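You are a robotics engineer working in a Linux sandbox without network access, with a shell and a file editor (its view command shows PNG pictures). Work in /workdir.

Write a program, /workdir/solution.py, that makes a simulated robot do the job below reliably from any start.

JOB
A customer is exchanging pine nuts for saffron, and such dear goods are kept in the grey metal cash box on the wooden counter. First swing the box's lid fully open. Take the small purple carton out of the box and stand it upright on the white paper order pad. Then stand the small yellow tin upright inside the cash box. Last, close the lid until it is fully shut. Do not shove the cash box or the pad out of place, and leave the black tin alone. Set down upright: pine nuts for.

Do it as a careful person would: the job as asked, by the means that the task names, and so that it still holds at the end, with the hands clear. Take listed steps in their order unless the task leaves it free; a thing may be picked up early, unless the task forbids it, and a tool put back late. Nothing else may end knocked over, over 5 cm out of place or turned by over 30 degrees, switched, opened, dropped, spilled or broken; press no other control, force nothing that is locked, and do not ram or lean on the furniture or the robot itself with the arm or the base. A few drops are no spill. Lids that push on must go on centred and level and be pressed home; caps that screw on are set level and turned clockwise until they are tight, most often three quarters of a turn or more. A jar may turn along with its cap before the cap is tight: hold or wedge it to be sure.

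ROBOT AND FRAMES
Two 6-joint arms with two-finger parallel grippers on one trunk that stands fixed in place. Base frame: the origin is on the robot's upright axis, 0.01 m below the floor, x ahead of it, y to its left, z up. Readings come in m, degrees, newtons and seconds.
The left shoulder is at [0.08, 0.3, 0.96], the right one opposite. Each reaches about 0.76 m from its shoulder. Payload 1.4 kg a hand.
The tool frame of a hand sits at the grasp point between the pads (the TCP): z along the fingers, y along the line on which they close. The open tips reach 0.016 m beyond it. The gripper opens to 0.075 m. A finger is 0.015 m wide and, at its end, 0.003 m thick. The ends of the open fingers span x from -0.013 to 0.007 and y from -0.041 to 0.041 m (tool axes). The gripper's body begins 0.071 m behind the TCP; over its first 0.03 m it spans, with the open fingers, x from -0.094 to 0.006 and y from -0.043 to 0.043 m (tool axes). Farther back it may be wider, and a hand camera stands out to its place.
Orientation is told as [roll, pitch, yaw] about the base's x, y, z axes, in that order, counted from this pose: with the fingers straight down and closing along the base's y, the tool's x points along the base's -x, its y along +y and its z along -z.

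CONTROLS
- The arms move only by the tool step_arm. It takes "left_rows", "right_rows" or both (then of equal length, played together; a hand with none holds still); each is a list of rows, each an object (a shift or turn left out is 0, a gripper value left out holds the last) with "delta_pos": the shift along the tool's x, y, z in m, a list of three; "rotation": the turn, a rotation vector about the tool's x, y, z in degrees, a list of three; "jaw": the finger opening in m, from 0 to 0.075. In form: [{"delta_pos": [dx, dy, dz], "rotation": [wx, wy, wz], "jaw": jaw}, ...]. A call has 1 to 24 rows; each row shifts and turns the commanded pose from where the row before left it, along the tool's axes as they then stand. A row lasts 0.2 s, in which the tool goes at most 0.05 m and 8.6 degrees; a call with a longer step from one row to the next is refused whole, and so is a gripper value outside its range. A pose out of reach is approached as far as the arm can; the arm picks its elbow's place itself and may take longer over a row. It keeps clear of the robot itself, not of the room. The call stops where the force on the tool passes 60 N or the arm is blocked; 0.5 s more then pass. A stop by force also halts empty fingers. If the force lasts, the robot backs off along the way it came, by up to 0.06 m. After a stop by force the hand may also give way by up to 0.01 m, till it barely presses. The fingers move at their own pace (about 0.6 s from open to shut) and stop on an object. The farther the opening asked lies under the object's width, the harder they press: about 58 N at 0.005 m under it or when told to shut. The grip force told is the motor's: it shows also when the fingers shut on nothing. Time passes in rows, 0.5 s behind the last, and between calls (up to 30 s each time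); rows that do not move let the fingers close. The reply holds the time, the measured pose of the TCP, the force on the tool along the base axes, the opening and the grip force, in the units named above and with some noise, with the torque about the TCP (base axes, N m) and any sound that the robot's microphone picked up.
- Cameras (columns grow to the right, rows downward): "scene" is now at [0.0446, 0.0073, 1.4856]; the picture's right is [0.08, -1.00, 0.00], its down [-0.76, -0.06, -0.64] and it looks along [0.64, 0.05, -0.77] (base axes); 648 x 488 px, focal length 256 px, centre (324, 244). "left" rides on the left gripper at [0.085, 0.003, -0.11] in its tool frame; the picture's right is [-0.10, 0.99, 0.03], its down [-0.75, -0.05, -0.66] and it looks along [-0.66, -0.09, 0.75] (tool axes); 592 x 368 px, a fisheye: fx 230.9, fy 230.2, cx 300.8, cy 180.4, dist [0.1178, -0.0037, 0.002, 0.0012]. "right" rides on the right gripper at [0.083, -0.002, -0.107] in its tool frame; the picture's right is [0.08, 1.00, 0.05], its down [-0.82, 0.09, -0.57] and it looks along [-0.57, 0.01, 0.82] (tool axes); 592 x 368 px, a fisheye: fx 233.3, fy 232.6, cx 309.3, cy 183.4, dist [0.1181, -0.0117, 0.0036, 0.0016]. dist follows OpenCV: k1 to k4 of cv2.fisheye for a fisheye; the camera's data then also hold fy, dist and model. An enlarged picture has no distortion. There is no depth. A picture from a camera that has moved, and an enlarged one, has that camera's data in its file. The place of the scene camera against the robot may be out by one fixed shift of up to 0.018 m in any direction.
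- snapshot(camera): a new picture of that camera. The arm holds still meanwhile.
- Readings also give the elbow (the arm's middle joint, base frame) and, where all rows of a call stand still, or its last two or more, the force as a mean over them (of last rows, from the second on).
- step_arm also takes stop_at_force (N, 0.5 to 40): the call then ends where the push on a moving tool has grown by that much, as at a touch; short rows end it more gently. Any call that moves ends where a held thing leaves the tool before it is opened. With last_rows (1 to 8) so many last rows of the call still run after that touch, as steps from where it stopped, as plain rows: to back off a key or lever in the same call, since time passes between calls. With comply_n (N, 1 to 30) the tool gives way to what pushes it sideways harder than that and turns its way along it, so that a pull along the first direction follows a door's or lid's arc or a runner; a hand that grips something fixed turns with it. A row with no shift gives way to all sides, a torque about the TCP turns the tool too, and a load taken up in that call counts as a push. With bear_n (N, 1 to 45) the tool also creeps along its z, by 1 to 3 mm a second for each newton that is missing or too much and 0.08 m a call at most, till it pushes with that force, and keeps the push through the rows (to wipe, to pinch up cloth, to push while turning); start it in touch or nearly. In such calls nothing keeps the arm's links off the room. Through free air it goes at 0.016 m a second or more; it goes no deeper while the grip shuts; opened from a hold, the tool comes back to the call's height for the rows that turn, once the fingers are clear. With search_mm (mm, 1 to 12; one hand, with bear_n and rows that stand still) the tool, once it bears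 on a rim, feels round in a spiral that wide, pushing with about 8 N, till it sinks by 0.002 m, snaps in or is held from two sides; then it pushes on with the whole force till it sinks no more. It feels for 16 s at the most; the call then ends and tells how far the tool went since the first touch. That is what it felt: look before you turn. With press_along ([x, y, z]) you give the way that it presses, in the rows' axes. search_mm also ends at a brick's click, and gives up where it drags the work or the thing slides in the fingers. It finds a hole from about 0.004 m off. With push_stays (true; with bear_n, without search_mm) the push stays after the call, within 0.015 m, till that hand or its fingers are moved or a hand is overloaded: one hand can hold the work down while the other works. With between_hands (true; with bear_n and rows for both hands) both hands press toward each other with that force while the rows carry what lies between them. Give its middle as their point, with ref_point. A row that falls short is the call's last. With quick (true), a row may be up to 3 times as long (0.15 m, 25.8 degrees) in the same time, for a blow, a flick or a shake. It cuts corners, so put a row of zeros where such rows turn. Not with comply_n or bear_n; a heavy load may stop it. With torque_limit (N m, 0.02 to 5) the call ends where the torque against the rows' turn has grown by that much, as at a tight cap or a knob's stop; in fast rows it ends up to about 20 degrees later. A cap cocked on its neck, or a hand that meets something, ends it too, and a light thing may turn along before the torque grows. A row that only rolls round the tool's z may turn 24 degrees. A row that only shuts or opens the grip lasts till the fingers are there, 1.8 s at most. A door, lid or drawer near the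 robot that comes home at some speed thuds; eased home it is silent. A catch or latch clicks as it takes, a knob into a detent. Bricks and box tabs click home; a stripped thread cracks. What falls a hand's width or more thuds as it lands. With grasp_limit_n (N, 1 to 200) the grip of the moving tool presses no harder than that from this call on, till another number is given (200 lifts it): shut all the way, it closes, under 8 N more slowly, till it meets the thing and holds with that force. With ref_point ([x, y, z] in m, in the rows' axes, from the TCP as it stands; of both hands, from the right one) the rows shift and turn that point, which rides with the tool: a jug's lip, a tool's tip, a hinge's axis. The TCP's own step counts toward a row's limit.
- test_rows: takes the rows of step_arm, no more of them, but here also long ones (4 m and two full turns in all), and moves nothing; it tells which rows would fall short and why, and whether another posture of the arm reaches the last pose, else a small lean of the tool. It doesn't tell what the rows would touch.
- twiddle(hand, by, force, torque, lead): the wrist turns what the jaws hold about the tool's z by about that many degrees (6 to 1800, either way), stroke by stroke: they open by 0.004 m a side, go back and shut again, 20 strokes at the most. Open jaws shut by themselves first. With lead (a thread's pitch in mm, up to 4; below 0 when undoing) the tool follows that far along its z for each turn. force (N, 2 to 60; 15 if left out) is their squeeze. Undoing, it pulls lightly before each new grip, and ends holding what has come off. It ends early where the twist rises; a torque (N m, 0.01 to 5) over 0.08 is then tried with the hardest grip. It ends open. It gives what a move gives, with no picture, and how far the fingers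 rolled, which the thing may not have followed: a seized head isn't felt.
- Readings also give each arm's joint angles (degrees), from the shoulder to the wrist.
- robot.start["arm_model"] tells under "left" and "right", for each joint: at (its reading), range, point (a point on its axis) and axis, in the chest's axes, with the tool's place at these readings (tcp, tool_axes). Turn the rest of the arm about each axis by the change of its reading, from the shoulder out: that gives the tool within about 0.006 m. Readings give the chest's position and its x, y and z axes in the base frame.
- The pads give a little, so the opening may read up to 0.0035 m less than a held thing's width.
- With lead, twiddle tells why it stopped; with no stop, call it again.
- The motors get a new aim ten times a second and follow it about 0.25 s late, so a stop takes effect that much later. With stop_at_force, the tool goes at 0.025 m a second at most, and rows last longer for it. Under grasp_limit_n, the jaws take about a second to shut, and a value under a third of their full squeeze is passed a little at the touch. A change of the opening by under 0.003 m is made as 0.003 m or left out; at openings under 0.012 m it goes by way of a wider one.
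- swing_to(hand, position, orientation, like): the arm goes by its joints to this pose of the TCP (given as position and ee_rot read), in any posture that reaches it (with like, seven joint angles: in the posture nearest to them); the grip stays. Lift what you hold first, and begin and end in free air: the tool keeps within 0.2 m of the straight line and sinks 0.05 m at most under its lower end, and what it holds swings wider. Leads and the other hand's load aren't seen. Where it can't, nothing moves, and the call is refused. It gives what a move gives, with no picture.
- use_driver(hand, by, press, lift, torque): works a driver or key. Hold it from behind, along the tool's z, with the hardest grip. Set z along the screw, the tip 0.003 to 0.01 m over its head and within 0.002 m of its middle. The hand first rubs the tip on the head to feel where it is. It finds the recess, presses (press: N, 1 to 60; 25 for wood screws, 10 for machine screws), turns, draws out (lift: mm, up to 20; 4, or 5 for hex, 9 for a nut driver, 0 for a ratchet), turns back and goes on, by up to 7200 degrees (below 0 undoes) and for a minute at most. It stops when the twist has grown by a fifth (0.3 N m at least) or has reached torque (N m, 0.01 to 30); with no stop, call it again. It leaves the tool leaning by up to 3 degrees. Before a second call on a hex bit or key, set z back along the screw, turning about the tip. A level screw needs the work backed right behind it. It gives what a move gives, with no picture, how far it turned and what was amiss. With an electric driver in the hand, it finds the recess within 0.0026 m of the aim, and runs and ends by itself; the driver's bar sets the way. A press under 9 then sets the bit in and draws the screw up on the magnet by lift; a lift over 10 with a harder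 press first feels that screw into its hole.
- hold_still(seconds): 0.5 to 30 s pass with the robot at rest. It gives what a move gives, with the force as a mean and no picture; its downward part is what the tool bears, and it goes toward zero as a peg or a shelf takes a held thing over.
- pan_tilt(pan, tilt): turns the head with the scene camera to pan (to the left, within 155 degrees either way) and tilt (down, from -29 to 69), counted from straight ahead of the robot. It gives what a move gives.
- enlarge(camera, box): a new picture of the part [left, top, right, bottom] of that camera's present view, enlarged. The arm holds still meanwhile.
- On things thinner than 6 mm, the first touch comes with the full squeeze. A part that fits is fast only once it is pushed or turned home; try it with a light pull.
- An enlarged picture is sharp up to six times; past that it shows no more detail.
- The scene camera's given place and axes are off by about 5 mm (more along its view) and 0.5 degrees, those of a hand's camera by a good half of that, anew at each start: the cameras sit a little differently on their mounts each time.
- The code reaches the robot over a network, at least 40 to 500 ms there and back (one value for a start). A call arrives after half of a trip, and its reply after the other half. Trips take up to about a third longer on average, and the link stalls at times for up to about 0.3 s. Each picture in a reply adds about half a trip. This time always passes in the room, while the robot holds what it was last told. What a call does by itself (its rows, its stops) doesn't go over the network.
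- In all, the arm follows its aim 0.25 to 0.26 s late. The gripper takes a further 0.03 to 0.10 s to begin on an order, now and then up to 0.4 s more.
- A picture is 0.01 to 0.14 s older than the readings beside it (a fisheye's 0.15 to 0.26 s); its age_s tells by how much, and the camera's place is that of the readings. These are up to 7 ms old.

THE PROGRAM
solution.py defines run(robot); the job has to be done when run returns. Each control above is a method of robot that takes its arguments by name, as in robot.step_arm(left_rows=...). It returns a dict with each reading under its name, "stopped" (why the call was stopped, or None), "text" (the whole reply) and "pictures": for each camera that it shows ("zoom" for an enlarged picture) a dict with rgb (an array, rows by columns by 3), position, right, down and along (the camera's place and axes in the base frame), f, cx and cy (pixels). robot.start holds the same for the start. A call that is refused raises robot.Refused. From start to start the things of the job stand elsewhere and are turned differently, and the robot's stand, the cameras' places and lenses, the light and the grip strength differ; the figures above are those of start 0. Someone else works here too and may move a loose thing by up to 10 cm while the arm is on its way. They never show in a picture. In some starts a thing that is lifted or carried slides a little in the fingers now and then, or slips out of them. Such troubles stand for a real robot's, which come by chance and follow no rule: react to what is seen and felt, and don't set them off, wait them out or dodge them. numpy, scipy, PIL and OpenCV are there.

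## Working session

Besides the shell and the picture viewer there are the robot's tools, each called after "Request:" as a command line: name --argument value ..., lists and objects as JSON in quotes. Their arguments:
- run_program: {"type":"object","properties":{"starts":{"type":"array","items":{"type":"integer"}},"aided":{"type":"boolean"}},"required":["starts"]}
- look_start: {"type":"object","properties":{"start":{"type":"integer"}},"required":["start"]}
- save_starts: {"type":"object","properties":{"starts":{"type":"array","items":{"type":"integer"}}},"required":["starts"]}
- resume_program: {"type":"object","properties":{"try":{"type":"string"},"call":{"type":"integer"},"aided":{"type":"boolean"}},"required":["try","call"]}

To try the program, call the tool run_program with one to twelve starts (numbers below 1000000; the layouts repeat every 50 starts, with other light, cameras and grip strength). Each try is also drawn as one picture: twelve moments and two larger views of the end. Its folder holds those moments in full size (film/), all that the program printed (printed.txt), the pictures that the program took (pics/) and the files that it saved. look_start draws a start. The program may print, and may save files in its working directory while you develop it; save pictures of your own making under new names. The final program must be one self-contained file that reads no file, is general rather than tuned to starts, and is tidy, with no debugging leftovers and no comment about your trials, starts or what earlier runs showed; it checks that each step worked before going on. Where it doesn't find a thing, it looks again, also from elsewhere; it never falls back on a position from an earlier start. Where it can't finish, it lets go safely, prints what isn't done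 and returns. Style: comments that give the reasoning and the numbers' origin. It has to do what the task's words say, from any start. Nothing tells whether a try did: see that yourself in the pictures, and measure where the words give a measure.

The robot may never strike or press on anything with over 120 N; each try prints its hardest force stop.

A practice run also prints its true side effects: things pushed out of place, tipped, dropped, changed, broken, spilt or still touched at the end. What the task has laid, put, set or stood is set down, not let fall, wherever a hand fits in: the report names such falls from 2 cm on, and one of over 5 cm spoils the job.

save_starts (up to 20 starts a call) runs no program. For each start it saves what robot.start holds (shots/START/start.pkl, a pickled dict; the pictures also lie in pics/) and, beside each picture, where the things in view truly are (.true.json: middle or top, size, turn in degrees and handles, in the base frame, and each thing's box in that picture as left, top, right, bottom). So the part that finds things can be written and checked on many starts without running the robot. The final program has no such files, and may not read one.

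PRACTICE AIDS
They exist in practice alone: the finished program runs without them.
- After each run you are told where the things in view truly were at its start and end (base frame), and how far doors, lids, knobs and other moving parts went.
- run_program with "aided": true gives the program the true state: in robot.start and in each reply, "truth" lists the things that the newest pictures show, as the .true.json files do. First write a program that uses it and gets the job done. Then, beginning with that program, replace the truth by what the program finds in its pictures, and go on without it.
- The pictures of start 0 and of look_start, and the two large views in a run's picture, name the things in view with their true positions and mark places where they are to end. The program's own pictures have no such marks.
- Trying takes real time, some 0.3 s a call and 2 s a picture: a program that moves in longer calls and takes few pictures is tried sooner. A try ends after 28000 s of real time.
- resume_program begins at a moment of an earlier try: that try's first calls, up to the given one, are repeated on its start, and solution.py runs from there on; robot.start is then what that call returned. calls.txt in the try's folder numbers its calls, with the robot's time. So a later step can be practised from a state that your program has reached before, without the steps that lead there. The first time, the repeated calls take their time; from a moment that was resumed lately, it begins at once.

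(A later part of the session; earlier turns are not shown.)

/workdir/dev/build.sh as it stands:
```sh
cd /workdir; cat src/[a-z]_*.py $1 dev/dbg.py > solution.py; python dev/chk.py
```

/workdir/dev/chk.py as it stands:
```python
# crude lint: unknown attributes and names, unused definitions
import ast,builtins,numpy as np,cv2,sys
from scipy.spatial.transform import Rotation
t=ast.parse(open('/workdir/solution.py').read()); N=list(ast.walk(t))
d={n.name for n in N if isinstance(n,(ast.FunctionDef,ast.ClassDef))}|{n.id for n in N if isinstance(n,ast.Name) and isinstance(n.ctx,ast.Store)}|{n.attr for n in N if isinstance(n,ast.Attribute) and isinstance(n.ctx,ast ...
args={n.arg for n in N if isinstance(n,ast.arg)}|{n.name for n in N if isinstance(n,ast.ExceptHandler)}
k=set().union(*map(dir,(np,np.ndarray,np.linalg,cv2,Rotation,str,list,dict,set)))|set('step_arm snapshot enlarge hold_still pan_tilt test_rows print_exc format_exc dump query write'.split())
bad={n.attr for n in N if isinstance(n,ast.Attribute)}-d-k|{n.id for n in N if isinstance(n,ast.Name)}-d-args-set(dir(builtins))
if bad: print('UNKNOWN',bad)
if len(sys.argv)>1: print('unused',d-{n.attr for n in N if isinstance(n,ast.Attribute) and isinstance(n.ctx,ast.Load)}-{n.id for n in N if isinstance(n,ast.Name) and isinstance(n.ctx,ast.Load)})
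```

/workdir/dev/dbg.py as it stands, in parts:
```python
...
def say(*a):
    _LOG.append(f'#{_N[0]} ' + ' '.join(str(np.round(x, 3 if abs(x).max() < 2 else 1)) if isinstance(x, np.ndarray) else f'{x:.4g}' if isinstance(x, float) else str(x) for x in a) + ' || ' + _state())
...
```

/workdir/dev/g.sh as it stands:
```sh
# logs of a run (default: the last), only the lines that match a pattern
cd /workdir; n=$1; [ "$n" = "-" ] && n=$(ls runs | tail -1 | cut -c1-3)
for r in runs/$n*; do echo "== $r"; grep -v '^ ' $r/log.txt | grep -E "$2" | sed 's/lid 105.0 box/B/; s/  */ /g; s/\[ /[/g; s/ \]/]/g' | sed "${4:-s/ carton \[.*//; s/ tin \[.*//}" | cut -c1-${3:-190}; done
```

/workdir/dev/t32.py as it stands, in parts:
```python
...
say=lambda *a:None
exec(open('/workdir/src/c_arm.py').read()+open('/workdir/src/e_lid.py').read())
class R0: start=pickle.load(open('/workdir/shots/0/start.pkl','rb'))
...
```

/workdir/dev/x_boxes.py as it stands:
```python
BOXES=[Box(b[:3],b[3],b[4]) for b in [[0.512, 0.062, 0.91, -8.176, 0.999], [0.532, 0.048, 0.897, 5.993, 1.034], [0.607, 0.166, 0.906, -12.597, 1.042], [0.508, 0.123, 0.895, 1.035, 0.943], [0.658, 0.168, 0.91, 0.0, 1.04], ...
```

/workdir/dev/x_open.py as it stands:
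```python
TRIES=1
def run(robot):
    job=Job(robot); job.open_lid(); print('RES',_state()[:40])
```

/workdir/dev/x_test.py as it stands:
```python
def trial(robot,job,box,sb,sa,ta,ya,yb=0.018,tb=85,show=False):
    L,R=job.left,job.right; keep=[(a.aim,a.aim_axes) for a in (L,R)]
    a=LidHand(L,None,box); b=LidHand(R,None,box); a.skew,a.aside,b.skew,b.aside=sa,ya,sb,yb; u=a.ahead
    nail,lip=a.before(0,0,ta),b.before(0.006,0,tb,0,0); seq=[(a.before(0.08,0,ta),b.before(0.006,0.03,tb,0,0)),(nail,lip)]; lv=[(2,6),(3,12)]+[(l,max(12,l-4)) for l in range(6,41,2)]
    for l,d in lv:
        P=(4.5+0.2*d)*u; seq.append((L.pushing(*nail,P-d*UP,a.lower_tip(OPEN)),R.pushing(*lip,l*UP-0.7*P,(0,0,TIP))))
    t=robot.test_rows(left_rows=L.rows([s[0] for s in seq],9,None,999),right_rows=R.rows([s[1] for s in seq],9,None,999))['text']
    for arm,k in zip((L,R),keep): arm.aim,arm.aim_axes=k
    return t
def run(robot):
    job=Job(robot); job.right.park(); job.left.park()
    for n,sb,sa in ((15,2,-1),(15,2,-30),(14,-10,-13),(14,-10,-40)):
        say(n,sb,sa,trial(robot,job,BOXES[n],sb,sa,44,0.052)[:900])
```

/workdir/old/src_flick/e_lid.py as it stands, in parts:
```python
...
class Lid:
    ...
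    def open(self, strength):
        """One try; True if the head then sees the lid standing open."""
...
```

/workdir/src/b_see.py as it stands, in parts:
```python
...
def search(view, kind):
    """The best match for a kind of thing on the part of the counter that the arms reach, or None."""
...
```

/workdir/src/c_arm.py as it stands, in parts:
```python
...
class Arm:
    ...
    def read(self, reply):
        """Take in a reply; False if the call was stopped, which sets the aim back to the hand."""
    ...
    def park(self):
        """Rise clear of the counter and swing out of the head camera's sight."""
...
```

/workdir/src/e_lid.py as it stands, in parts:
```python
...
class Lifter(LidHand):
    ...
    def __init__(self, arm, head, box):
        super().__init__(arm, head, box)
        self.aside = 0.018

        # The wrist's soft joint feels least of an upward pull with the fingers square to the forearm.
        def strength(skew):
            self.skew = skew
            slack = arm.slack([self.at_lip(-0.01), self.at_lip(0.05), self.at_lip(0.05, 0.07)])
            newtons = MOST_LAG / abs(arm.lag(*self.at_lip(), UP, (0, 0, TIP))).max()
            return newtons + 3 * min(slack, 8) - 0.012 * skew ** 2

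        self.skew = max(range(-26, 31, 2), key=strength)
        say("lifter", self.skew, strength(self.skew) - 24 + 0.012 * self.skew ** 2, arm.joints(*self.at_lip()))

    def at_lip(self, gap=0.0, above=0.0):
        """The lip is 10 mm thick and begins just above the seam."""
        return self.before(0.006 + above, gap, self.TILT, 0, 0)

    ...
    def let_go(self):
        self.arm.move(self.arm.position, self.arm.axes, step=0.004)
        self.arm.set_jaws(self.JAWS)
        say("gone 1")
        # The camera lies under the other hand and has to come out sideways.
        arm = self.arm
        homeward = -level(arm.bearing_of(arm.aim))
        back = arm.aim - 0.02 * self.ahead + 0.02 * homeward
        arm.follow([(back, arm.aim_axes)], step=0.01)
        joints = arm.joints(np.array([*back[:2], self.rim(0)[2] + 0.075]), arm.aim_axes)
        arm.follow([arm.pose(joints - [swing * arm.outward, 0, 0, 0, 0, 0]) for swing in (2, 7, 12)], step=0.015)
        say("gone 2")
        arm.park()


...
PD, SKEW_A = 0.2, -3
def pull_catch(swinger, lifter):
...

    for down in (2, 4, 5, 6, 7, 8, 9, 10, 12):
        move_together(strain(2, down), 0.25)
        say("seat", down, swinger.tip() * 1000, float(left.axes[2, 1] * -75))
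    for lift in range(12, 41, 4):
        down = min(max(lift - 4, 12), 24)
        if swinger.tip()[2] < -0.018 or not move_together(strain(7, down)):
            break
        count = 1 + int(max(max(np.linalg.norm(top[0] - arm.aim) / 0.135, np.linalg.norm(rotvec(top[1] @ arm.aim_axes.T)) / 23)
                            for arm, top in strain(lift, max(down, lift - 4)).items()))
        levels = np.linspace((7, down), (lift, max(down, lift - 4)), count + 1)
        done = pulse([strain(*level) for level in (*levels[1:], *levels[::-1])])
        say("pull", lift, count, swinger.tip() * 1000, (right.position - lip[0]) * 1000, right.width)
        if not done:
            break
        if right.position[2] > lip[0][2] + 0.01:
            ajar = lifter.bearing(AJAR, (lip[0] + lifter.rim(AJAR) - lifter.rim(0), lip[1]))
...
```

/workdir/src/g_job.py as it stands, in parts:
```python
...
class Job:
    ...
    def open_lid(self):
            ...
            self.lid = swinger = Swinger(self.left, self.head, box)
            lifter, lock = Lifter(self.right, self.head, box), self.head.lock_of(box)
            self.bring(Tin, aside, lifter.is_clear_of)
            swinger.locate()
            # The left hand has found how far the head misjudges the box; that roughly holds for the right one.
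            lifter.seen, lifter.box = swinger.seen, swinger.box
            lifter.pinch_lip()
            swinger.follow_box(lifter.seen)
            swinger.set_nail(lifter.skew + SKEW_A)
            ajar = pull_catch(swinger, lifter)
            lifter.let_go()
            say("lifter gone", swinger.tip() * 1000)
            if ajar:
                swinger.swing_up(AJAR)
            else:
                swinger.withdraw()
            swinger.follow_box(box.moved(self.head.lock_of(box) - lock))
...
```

Request:
run_program --starts '[65]' --aided true

```text
start 65: the program ran to its end; ended at 9 s after 8 calls; force stops 0; side effects: none; picture: runs/082_start65/film.png
truly, at the start (base frame, m): cash box lid middle [0.49, 0.125, 0.976], turned to -0.0 degrees (shut 0.0, open 105.0); saffron carton middle [0.472, 0.125, 0.934], turned 89.0 degrees; order pad middle [0.599, -0.167, 0.904], turned -144.0 degrees; pine nut tin middle [0.432, -0.126, 0.931], turned -48.0 degrees; pepper tin middle [0.408, -0.267, 0.931], turned 105.0 degrees; cash box middle [0.492, 0.125, 0.927], turned -91.0 degrees; cash register drawer middle [0.648, -0.487, 0.934], slid to 0.0 (shut 0.0, open 0.24); cash register void key middle [0.627, -0.338, 1.069], slid to -0.0 (shut 0.0, open 0.004); cash register drawer release key middle [0.631, -0.39, 1.069], slid to -0.0 (shut 0.0, open 0.004); cash register total key middle [0.64, -0.494, 1.069], slid to -0.0 (shut 0.0, open 0.004); cash register bag key middle [0.676, -0.334, 1.069], slid to -0.0 (shut 0.0, open 0.004); cash register juice key middle [0.681, -0.386, 1.069], slid to -0.0 (shut 0.0, open 0.004); cash register chestnuts key middle [0.685, -0.437, 1.069], slid to -0.0 (shut 0.0, open 0.004)
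truly, at the end (base frame, m): cash box lid middle [0.49, 0.125, 0.976], turned to -0.0 degrees (shut 0.0, open 105.0); saffron carton middle [0.472, 0.125, 0.934], turned 89.0 degrees; order pad middle [0.599, -0.167, 0.904], turned -144.0 degrees; pine nut tin middle [0.432, -0.126, 0.931], turned -48.0 degrees; pepper tin middle [0.408, -0.267, 0.931], turned 105.0 degrees; cash register drawer release key middle [0.631, -0.39, 1.069], slid to -0.0 (shut 0.0, open 0.004); cash register void key middle [0.627, -0.338, 1.069], slid to -0.0 (shut 0.0, open 0.004); cash register total key middle [0.64, -0.494, 1.069], slid to -0.0 (shut 0.0, open 0.004); cash register juice key middle [0.681, -0.386, 1.069], slid to -0.0 (shut 0.0, open 0.004); cash register chestnuts key middle [0.685, -0.437, 1.069], slid to -0.0 (shut 0.0, open 0.004); cash register bag key middle [0.676, -0.334, 1.069], slid to -0.0 (shut 0.0, open 0.004); cash box middle [0.492, 0.125, 0.927], turned -91.0 degrees; cash register drawer middle [0.648, -0.487, 0.934], slid to 0.0 (shut 0.0, open 0.24); cash register parsley key middle [0.69, -0.489, 1.069], slid to -0.0 (shut 0.0, open 0.004)
truly, parts that move: cash box lid turns from 0 (shut) to 105 (open) degrees: -0 at the start, -0 to -0 on the way, -0 at the end; cash register drawer slides from 0 (shut) to 240 (open) mm: 0 at the start, 0 to 0 on the way, 0 at the end; cash register void key slides from 0 (shut) to 4 (open) mm: -0 at the start, -0 to -0 on the way, -0 at the end; cash register drawer release key slides from 0 (shut) to 4 (open) mm: -0 at the start, -0 to -0 on the way, -0 at the end; cash register total key slides from 0 (shut) to 4 (open) mm: -0 at the start, -0 to -0 on the way, -0 at the end; cash register bag key slides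 from 0 (shut) to 4 (open) mm: -0 at the start, -0 to -0 on the way, -0 at the end; cash register juice key slides from 0 (shut) to 4 (open) mm: -0 at the start, -0 to -0 on the way, -0 at the end; cash register chestnuts key slides from 0 (shut) to 4 (open) mm: -0 at the start, -0 to -0 on the way, -0 at the end
```

```bash
cd /workdir && cat $(ls -d runs/* | tail -1)/log.txt | cut -c1-700
```

```text
#5 15 2 -1 left hand would fall short: row 11, 12 (row 11: the arm would meet the other arm; short by 0.009 m and 2.0 degrees; another posture of the arm reaches the last pose)
right hand would fall short: row 8, 9, 10, 11 (row 8: the arm would meet the other arm; short by 0.007 m and 1.0 degrees; another posture of the arm reaches the last pose) || lid -0.0 box 0,0 y0 t0 carton [0.472, 0.125, 0.934] t0 y89 tin [0.432, -0.126, 0.931] t0 y-48
#6 15 2 -30 every row is in reach || lid -0.0 box 0,0 y0 t0
#7 14 -10 -13 left hand would fall short: row 11, 12 (row 11: the arm would meet the other arm; short by 0.015 m and 3.0 degrees; another posture of the arm reaches the last pose)
right hand would fall short: row 7, 8, 9, 10, 11 (row 7: the arm would meet the other arm; short by 0.004 m and 1.0 degrees; another posture of the arm reaches the last pose) || lid -0.0 box 0,0 y0 t0
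#8 14 -10 -40 every row is in reach || lid -0.0 box 0,0 y0 t0
#8 end || lid -0.0 box 0,0 y0 t0
```

```bash
cd /workdir && python - <<'E'
s=open('dev/x_test.py').read(); s=s[:s.index('def run')]+'''def run(robot):
    import re
    job=Job(robot); job.right.park(); job.left.park()
    for n in (0,2,5,6,14,15,19,27,29,30,33,43,44,45):
        out=[]
        for sb,sa in ((-10,-30),(0,-10),(0,-20),(0,-30),(10,-10),(10,-20),(10,-30)):
            t=trial(robot,job,BOXES[n],sb,sa,42,0.055)
            out.append(','.join(l[0]+re.search(r'row (\\d+)',l)[1]+('c' if 'other arm' in l else 'j') for l in t.splitlines() if 'short' in l) or 'ok')
        say(n,round(BOXES[n].heading),' '.join(f'{o:10s}' for o in out))
'''
open('dev/x_test.py','w').write(s)
E
sh dev/build.sh "dev/x_boxes.py dev/x_test.py"
```

```text
(no output)
```

Request:
run_program --starts '[65]' --aided true

```text
start 65: the program ran to its end; ended at 39 s after 102 calls; force stops 0; side effects: none; picture: runs/083_start65/film.png
truly, at the start (base frame, m): cash box lid middle [0.49, 0.125, 0.976], turned to -0.0 degrees (shut 0.0, open 105.0); saffron carton middle [0.472, 0.125, 0.934], turned 89.0 degrees; order pad middle [0.599, -0.167, 0.904], turned -144.0 degrees; pine nut tin middle [0.432, -0.126, 0.931], turned -48.0 degrees; pepper tin middle [0.408, -0.267, 0.931], turned 105.0 degrees; cash box middle [0.492, 0.125, 0.927], turned -91.0 degrees; cash register drawer middle [0.648, -0.487, 0.934], slid to 0.0 (shut 0.0, open 0.24); cash register void key middle [0.627, -0.338, 1.069], slid to -0.0 (shut 0.0, open 0.004); cash register drawer release key middle [0.631, -0.39, 1.069], slid to -0.0 (shut 0.0, open 0.004); cash register total key middle [0.64, -0.494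, 1.069], slid to -0.0 (shut 0.0, open 0.004); cash register bag key middle [0.676, -0.334, 1.069], slid to -0.0 (shut 0.0, open 0.004); cash register juice key middle [0.681, -0.386, 1.069], slid to -0.0 (shut 0.0, open 0.004); cash register chestnuts key middle [0.685, -0.437, 1.069], slid to -0.0 (shut 0.0, open 0.004)
truly, at the end (base frame, m): cash box lid middle [0.49, 0.125, 0.976], turned to -0.0 degrees (shut 0.0, open 105.0); saffron carton middle [0.472, 0.125, 0.934], turned 89.0 degrees; order pad middle [0.599, -0.167, 0.904], turned -144.0 degrees; pine nut tin middle [0.432, -0.126, 0.931], turned -48.0 degrees; pepper tin middle [0.408, -0.267, 0.931], turned 105.0 degrees; cash register drawer release key middle [0.631, -0.39, 1.069], slid to -0.0 (shut 0.0, open 0.004); cash register void key middle [0.627, -0.338, 1.069], slid to -0.0 (shut 0.0, open 0.004); cash register total key middle [0.64, -0.494, 1.069], slid to -0.0 (shut 0.0, open 0.004); cash register juice key middle [0.681, -0.386, 1.069], slid to -0.0 (shut 0.0, open 0.004); cash register chestnuts key middle [0.685, -0.437, 1.069], slid to -0.0 (shut 0.0, open 0.004); cash register bag key middle [0.676, -0.334, 1.069], slid to -0.0 (shut 0.0, open 0.004); cash box middle [0.492, 0.125, 0.927], turned -91.0 degrees; cash register drawer middle [0.648, -0.487, 0.934], slid to 0.0 (shut 0.0, open 0.24); cash register parsley key middle [0.69, -0.489, 1.069], slid to -0.0 (shut 0.0, open 0.004)
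truly, parts that move: cash box lid turns from 0 (shut) to 105 (open) degrees: -0 at the start, -0 to -0 on the way, -0 at the end; cash register drawer slides from 0 (shut) to 240 (open) mm: 0 at the start, 0 to 0 on the way, 0 at the end; cash register void key slides from 0 (shut) to 4 (open) mm: -0 at the start, -0 to -0 on the way, -0 at the end; cash register drawer release key slides from 0 (shut) to 4 (open) mm: -0 at the start, -0 to -0 on the way, -0 at the end; cash register total key slides from 0 (shut) to 4 (open) mm: -0 at the start, -0 to -0 on the way, -0 at the end; cash register bag key slides from 0 (shut) to 4 (open) mm: -0 at the start, -0 to -0 on the way, -0 at the end; cash register juice key slides from 0 (shut) to 4 (open) mm: -0 at the start, -0 to -0 on the way, -0 at the end; cash register chestnuts key slides from 0 (shut) to 4 (open) mm: -0 at the start, -0 to -0 on the way, -0 at the end
```

```bash
cd /workdir && cat $(ls -d runs/* | tail -1)/log.txt | cut -d'|' -f1
```

```text
#11 0 -8 l13c,r1j   l11c,r10c  l11c,r11c  ok         ok         ok         ok         
#18 2 -13 r1j        l11c,r8c   l11c,r8c   l11c,r9c   l11c,r8c   l11c,r9c   l11c,r10c  
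#25 5 14 ok         l1j        ok         ok         l1j,r13c   ok         ok         
#32 6 21 ok         l1j        ok         ok         l1j,r12c   ok         ok         
#39 14 5 ok         ok         ok         ok         ok         ok         ok         
#46 15 -1 l11c,r1j   l11c,r9c   l11c,r10c  ok         ok         ok         ok         
#53 19 14 ok         l11c,r9c   ok         ok         ok         ok         ok         
#60 27 4 ok         l1j        ok         ok         l1j        ok         ok         
#67 29 8 l11c,r8c   l11c,r8c   ok         ok         ok         ok         ok         
#74 30 -21 r1j        r1j        l13c,r1j   l13c,r1j   l11c,r9c   l11c,r10c  l12c,r11c  
#81 33 21 ok         l1j,r10c   ok         ok         l1j        ok         ok         
#88 43 6 ok         ok         ok         ok         ok         ok         ok         
#95 44 -6 l11c,r8c   l11c,r7c   l11c,r8c   l11c,r8c   l11c,r8c   l11c,r9c   ok         
#102 45 -20 r1j        l11c,r10c  l11c,r10c  ok         l11c,r11c  ok         ok         
#102 end 
```

```bash
cd /workdir && python - <<'E'
p='src/e_lid.py'; s=open(p).read()
s=s.replace("/ 0.135,","/ 0.125,").replace("arm.aim_axes.T)) / 23)","arm.aim_axes.T)) / 22)")
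a=s.index("        # The wrist's soft joint feels"); b=s.index("    def at_lip")
s=s[:a].rstrip()+"\n        self.skew = 10\n\n"+s[b:]
s=s.replace("back = arm.aim - 0.02 * self.ahead + 0.02 * homeward","back = arm.aim - 0.025 * self.ahead + 0.02 * homeward")
open(p,'w').write(s)
p='src/g_job.py'; s=open(p).read()
s=s.replace("lifter.skew + SKEW_A","-28")
open(p,'w').write(s)
E
sh dev/build.sh dev/x_open.py
```

```text
(no output)
```

Request:
run_program --starts '[59,64,65]' --aided true

```text
start 59: the program ran to its end; ended at 195 s after 165 calls; force stops 0; side effects: none; picture: runs/084_start59/film.png
truly, at the start (base frame, m): cash box lid middle [0.569, -0.012, 0.987], turned to -0.0 degrees (shut 0.0, open 105.0); saffron carton middle [0.55, -0.008, 0.94], turned 78.0 degrees; order pad middle [0.604, -0.312, 0.91], turned -43.0 degrees; pine nut tin middle [0.379, -0.145, 0.936], turned -16.0 degrees; pepper tin middle [0.388, -0.39, 0.936], turned 93.0 degrees; cash box middle [0.571, -0.012, 0.934], turned -102.0 degrees; cash register void key middle [0.611, -0.491, 1.074], slid to -0.0 (shut 0.0, open 0.004)
truly, at the end (base frame, m): cash box lid middle [0.727, -0.056, 1.048], turned to 105.0 degrees (shut 0.0, open 105.0); saffron carton middle [0.577, 0.001, 0.94], turned 69.0 degrees; order pad middle [0.604, -0.312, 0.91], turned -43.0 degrees; pine nut tin middle [0.379, -0.145, 0.936], turned -16.0 degrees; cash box top [0.597, -0.007, 0.91], turned -111.0 degrees; pepper tin middle [0.388, -0.39, 0.936], turned 93.0 degrees; cash register void key middle [0.611, -0.491, 1.074], slid to -0.0 (shut 0.0, open 0.004); cash register drawer release key middle [0.605, -0.543, 1.074], slid to -0.0 (shut 0.0,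 open 0.004); cash register total key middle [0.594, -0.646, 1.074], slid to -0.0 (shut 0.0, open 0.004); cash register bag key middle [0.661, -0.497, 1.074], slid to -0.0 (shut 0.0, open 0.004); cash register juice key middle [0.655, -0.548, 1.074], slid to -0.0 (shut 0.0, open 0.004); cash register chestnuts key middle [0.65, -0.6, 1.074], slid to -0.0 (shut 0.0, open 0.004); cash register drawer middle [0.603, -0.641, 0.94], slid to 0.0 (shut 0.0, open 0.24); cash register parsley key middle [0.644, -0.652, 1.074], slid to -0.0 (shut 0.0, open 0.004); cash register granita key middle [0.71, -0.502, 1.074], slid to -0.0 (shut 0.0, open 0.004); cash register wine key middle [0.705, -0.554, 1.074], slid to -0.0 (shut 0.0, open 0.004)
truly, parts that move: cash box lid turns from 0 (shut) to 105 (open) degrees: -0 at the start, -0 to 105 on the way, 105 at the end; cash register void key slides from 0 (shut) to 4 (open) mm: -0 at the start, -0 to -0 on the way, -0 at the end; cash register drawer release key slides from 0 (shut) to 4 (open) mm: -0 at the start, -0 to -0 on the way, -0 at the end; cash register total key slides from 0 (shut) to 4 (open) mm: -0 at the start, -0 to -0 on the way, -0 at the end; cash register bag key slides from 0 (shut) to 4 (open) mm: -0 at the start, -0 to -0 on the way, -0 at the end; cash register juice key slides from 0 (shut) to 4 (open) mm: -0 at the start, -0 to -0 on the way, -0 at the end; cash register chestnuts key slides from 0 (shut) to 4 (open) mm: -0 at the start, -0 to -0 on the way, -0 at the end; cash register drawer slides from 0 (shut) to 240 (open) mm: 0 at the start, 0 to 0 on the way, 0 at the end
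RES lid 105.0 box 26,5 y-9 t0

start 64: the program ran to its end; ended at 166 s after 134 calls; force stops 0; side effects: none; picture: runs/084_start64/film.png
truly, at the start (base frame, m): cash box lid middle [0.555, -0.036, 0.979], turned to -0.0 degrees (shut 0.0, open 105.0); saffron carton middle [0.536, -0.038, 0.931], turned 95.0 degrees; order pad middle [0.632, -0.275, 0.902], turned 98.0 degrees; pine nut tin middle [0.487, -0.267, 0.928], turned -156.0 degrees; pepper tin middle [0.393, -0.384, 0.928], turned 119.0 degrees; cash box middle [0.558, -0.036, 0.926], turned -85.0 degrees; cash register void key middle [0.616, -0.449, 1.066], slid to -0.0 (shut 0.0, open 0.004); cash register drawer release key middle [0.613, -0.501, 1.066], slid to -0.0 (shut 0.0, open 0.004)
truly, at the end (base frame, m): cash box lid middle [0.592, -0.047, 0.979], turned to -0.0 degrees (shut 0.0, open 105.0); saffron carton middle [0.572, -0.047, 0.931], turned 89.0 degrees; order pad middle [0.632, -0.275, 0.902], turned 98.0 degrees; pine nut tin middle [0.487, -0.267, 0.928], turned -156.0 degrees; cash box middle [0.595, -0.047, 0.926], turned -91.0 degrees; pepper tin middle [0.393, -0.384, 0.928], turned 119.0 degrees; cash register void key middle [0.616, -0.449, 1.066], slid to -0.0 (shut 0.0, open 0.004)
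truly, parts that move: cash box lid turns from 0 (shut) to 105 (open) degrees: -0 at the start, -0 to 46.2 on the way, -0 at the end; cash register void key slides from 0 (shut) to 4 (open) mm: -0 at the start, -0 to -0 on the way, -0 at the end; cash register drawer release key slides from 0 (shut) to 4 (open) mm: -0 at the start, -0 to -0 on the way, -0 at the end; cash register bag key slides from 0 (shut) to 4 (open) mm: -0 at the start, -0 to -0 on the way, -0 at the end; cash register total key slides from 0 (shut) to 4 (open) mm: -0 at the start, -0 to -0 on the way, -0 at the end; cash register juice key slides from 0 (shut) to 4 (open) mm: -0 at the start, -0 to -0 on the way, -0 at the end; cash register chestnuts key slides from 0 (shut) to 4 (open) mm: -0 at the start, -0 to -0 on the way, -0 at the end; cash register drawer slides from 0 (shut) to 240 (open) mm: 0 at the start, 0 to 0 on the way, 0 at the end
Failure('the lid does not come up')

start 65: the program ran to its end; ended at 181 s after 136 calls; force stops 0; side effects: none; picture: runs/084_start65/film.png
truly, at the start (base frame, m): cash box lid middle [0.49, 0.125, 0.976], turned to -0.0 degrees (shut 0.0, open 105.0); saffron carton middle [0.472, 0.125, 0.934], turned 89.0 degrees; order pad middle [0.599, -0.167, 0.904], turned -144.0 degrees; pine nut tin middle [0.432, -0.126, 0.931], turned -48.0 degrees; pepper tin middle [0.408, -0.267, 0.931], turned 105.0 degrees; cash box middle [0.492, 0.125, 0.927], turned -91.0 degrees; cash register drawer middle [0.648, -0.487, 0.934], slid to 0.0 (shut 0.0, open 0.24); cash register void key middle [0.627, -0.338, 1.069], slid to -0.0 (shut 0.0, open 0.004); cash register drawer release key middle [0.631, -0.39, 1.069],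 slid to -0.0 (shut 0.0, open 0.004); cash register total key middle [0.64, -0.494, 1.069], slid to -0.0 (shut 0.0, open 0.004); cash register bag key middle [0.676, -0.334, 1.069], slid to -0.0 (shut 0.0, open 0.004); cash register juice key middle [0.681, -0.386, 1.069], slid to -0.0 (shut 0.0, open 0.004); cash register chestnuts key middle [0.685, -0.437, 1.069], slid to -0.0 (shut 0.0, open 0.004)
truly, at the end (base frame, m): cash box lid middle [0.645, 0.112, 1.033], turned to 105.0 degrees (shut 0.0, open 105.0); saffron carton middle [0.498, 0.137, 0.934], turned 80.0 degrees; order pad middle [0.599, -0.167, 0.904], turned -144.0 degrees; pine nut tin middle [0.432, -0.126, 0.931], turned -48.0 degrees; pepper tin middle [0.408, -0.267, 0.931], turned 105.0 degrees; cash register drawer release key middle [0.631, -0.39, 1.069], slid to -0.0 (shut 0.0, open 0.004); cash register void key middle [0.627, -0.338, 1.069], slid to -0.0 (shut 0.0, open 0.004); cash register total key middle [0.64, -0.494, 1.069], slid to -0.0 (shut 0.0, open 0.004); cash register juice key middle [0.681, -0.386, 1.069], slid to -0.0 (shut 0.0, open 0.004); cash register chestnuts key middle [0.685, -0.437, 1.069], slid to -0.0 (shut 0.0, open 0.004); cash register bag key middle [0.676, -0.334, 1.069], slid to -0.0 (shut 0.0, open 0.004); cash register drawer middle [0.648, -0.487, 0.934], slid to 0.0 (shut 0.0, open 0.24); cash register parsley key middle [0.69, -0.489, 1.069], slid to -0.0 (shut 0.0, open 0.004); cash box middle [0.518, 0.134, 0.927], turned -100.0 degrees
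truly, parts that move: cash box lid turns from 0 (shut) to 105 (open) degrees: -0 at the start, -0 to 105 on the way, 105 at the end; cash register drawer slides from 0 (shut) to 240 (open) mm: 0 at the start, 0 to 0 on the way, 0 at the end; cash register void key slides from 0 (shut) to 4 (open) mm: -0 at the start, -0 to -0 on the way, -0 at the end; cash register drawer release key slides from 0 (shut) to 4 (open) mm: -0 at the start, -0 to -0 on the way, -0 at the end; cash register total key slides from 0 (shut) to 4 (open) mm: -0 at the start, -0 to -0 on the way, -0 at the end; cash register bag key slides from 0 (shut) to 4 (open) mm: -0 at the start, -0 to -0 on the way, -0 at the end; cash register juice key slides from 0 (shut) to 4 (open) mm: -0 at the start, -0 to -0 on the way, -0 at the end; cash register chestnuts key slides from 0 (shut) to 4 (open) mm: -0 at the start, -0 to -0 on the way, -0 at the end
RES lid 105.0 box 26,9 y-9 t0
```

```bash
cd /workdir && sh dev/g.sh - 'gone|lip| nail|seat (4|6|8|12)|pull|relax|propp|half|inside|let go|pushed|!!|Fail|Error|Refused' 170
```

```text
== runs/084_start59
#80 lip 0 [0.5 5.9 2.] || lid -0.0 box 5,0 y-1 t0
#111 lip 0.0088 [1.2 5.6 0.2] || lid 0.0 box 9,1 y-2 t0
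#124 before nail [-27.2 0.6 12.3] || lid 0.0 box 10,1 y-2 t0
#125 nail [5. 2.9 17.2] [-21.2 19.9 86.5 29.5 -11.2 -77.3] || lid 0.0 box 10,1 y-2 t0
#127 seat 4 [9.7 9.6 -0.6] 51.11 || lid 0.0 box 10,1 y-2 t0
#129 seat 6 [10.4 10.1 -3.1] 52.33 || lid 0.0 box 10,1 y-2 t0
#131 seat 8 [10.3 10.1 -3.9] 52.33 || lid 0.0 box 10,1 y-2 t0
#134 seat 12 [10. 10.6 -5.2] 52.33 || lid 0.0 box 10,1 y-2 t0
#136 pull 12 1 [10. 10.4 -5.2] [-2.2 4. 3.3] 0.0085 || lid 0.1 box 10,1 y-2 t0
#138 pull 16 1 [10. 10.4 -5.2] [-2.3 4.3 3.3] 0.0085 || lid 0.1 box 10,1 y-2 t0
#140 pull 20 2 [9.6 10.7 -6.2] [-2.4 4.3 3.6] 0.0085 || lid 0.1 box 10,1 y-2 t0
#142 pull 24 2 [31.4 7.6 -9.7] [-1.5 1.9 35.1] 0.0084 || lid 10.8 box 10,0 y-2 t0
#143 relaxed [17.5 -4.5 17.8] [1.9 -1.6 37.6] 0.0083 || lid 11.3 box 10,0 y-2 t0
#144 propped [21.1 -5.5 22.3] [1.9 -1.6 37.6] 0.0083 || lid 11.3 box 10,0 y-2 t0
#146 gone 1 || lid 11.4 box 10,0 y-2 t0
#148 gone 2 || lid 11.4 box 10,0 y-2 t0
#150 lifter gone [21.1 -5.5 22.3] || lid 8.7 box 26,5 y-9 t0
#151 half [-3. -0.8 -34.] || lid 25.7 box 26,5 y-9 t0
#152 inside [-3.3 -2.7 -15.7] || lid 49.7 box 26,5 y-9 t0
#160 let go || B 26,5 y-9 t0
#163 pushed [30. 20. 0.] || B 26,5 y-9 t0
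== runs/084_start64
#78 lip 0.0084 [0.6 3.3 3.6] || lid 0.0 box 5,1 y-1 t0
#89 before nail [-24.3 0.3 12.4] || lid 0.0 box 6,1 y-1 t0
#90 nail [5.3 3.6 14.4] [-33. 15.9 94.3 25.4 7.9 -97.] || lid 0.0 box 6,1 y-1 t0
#92 seat 4 [5. 7.1 -2.] 50.93 || lid 0.0 box 6,2 y-1 t0
#94 seat 6 [4.6 7. -3.5] 51.79 || lid 0.0 box 6,1 y-1 t0
#96 seat 8 [4.6 7.3 -3.8] 51.88 || lid 0.0 box 6,1 y-1 t0
#99 seat 12 [4.1 7.4 -5.2] 51.97 || lid 0.0 box 6,1 y-1 t0
#101 pull 12 1 [4.2 7.6 -5.3] [-1.3 2.5 3.2] 0.0084 || lid 0.1 box 6,1 y-1 t0
#103 pull 16 1 [4.3 7.6 -5.3] [-1.3 2.5 3.2] 0.0084 || lid 0.0 box 6,1 y-1 t0
#105 pull 20 1 [3.9 7.7 -6.8] [-1.1 2.3 3.1] 0.0084 || lid 0.1 box 6,1 y-1 t0
#107 pull 24 1 [3.3 8.2 -13.8] [-1.2 2.4 3.3] 0.0084 || lid 0.0 box 6,1 y-1 t0
#109 pull 28 2 [1.1 10. -17.9] [-0.9 2.5 3.] 0.0084 || lid 0.0 box 6,1 y-1 t0
#111 pull 32 2 [7.7 9.9 -17.3] [4.5 3.1 21.1] 0.0084 || lid 5.9 box 11,0 y-2 t0
#112 relaxed [13.4 -3. 14.9] [4.5 -0.7 31.1] 0.0084 || lid 8.8 box 8,-2 y-2 t0
#113 propped [16.6 -5. 17.4] [4.5 -0.7 31.1] 0.0084 || lid 8.7 box 9,-2 y-2 t0
#115 gone 1 || lid 8.8 box 9,-2 y-2 t0
#117 gone 2 || lid 8.8 box 9,-2 y-2 t0
#119 !! stopped in row 12 (right hand): the arm was blocked (hand on the other arm); the commanded pose is now the measured one [] || lid 15.4 box 36,-11 y-6 t0
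#119 lifter gone [16.6 -5. 17.4] || lid 15.4 box 36,-11 y-6 t0
#120 half [-1.4 -32.1 -19.5] || lid 29.0 box 36,-11 y-6 t0
#121 inside [-16.7 -42.7 -16.] || lid 46.2 box 36,-11 y-6 t0
#122 !! None ['heard: click'] || lid -0.0 box 37,-11 y-6 t0
#129 let go || lid -0.0 box 37,-11 y-6 t0
#132 pushed [33.3 -3.3 0.] || lid -0.0 box 37,-11 y-6 t0
<run_path>.Failure: the lid does not come up
== runs/084_start65
#85 lip 0.0084 [0.4 3.1 -1.7] || lid 0.0 box 5,1 y0 t0
#99 before nail [-25.5 0.4 13.5] || lid 0.0 box 6,1 y0 t0
#100 nail [2.8 2.1 12.9] [-7.9 -7. 119.7 24.6 -13.7 -74.5] || lid 0.0 box 6,1 y0 t0
#102 seat 4 [4.7 4.9 4.8] 51.14 || lid 0.0 box 6,1 y0 t0
#104 seat 6 [5. 6.2 1.1] 51.6 || lid 0.1 box 6,1 y0 t0
#106 seat 8 [4.7 6.5 0.2] 51.79 || lid 0.0 box 6,1 y0 t0
#109 seat 12 [4.3 6.7 -1.2] 51.79 || lid 0.1 box 6,1 y0 t0
#111 pull 12 1 [4.3 6.6 -1.2] [-2.1 2.3 3.2] 0.0077 || lid 0.2 box 6,1 y0 t0
#113 pull 16 1 [4.7 6.3 -0.8] [-0.9 2.4 25.6] 0.0077 || lid 7.9 box 7,1 y0 t0
#114 relaxed [11.3 -2.5 10.7] [3.1 -1. 29.3] 0.0077 || lid 9.2 box 7,1 y0 t0
#115 propped [14.3 -3.8 15.9] [3.1 -1. 29.3] 0.0077 || lid 9.2 box 7,1 y0 t0
#117 gone 1 || lid 9.2 box 7,0 y0 t0
#119 gone 2 || lid 9.3 box 7,0 y0 t0
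#121 lifter gone [14.3 -3.8 15.9] || lid 10.5 box 26,9 y-9 t0
#122 half [-2.1 -3.1 -19.7] || lid 28.3 box 26,9 y-9 t0
#123 inside [-0.7 -2. -19.] || lid 45.0 box 26,9 y-9 t0
#131 let go || B 26,9 y-9 t0
#134 pushed [26.7 21.7 0.] || B 26,9 y-9 t0
```

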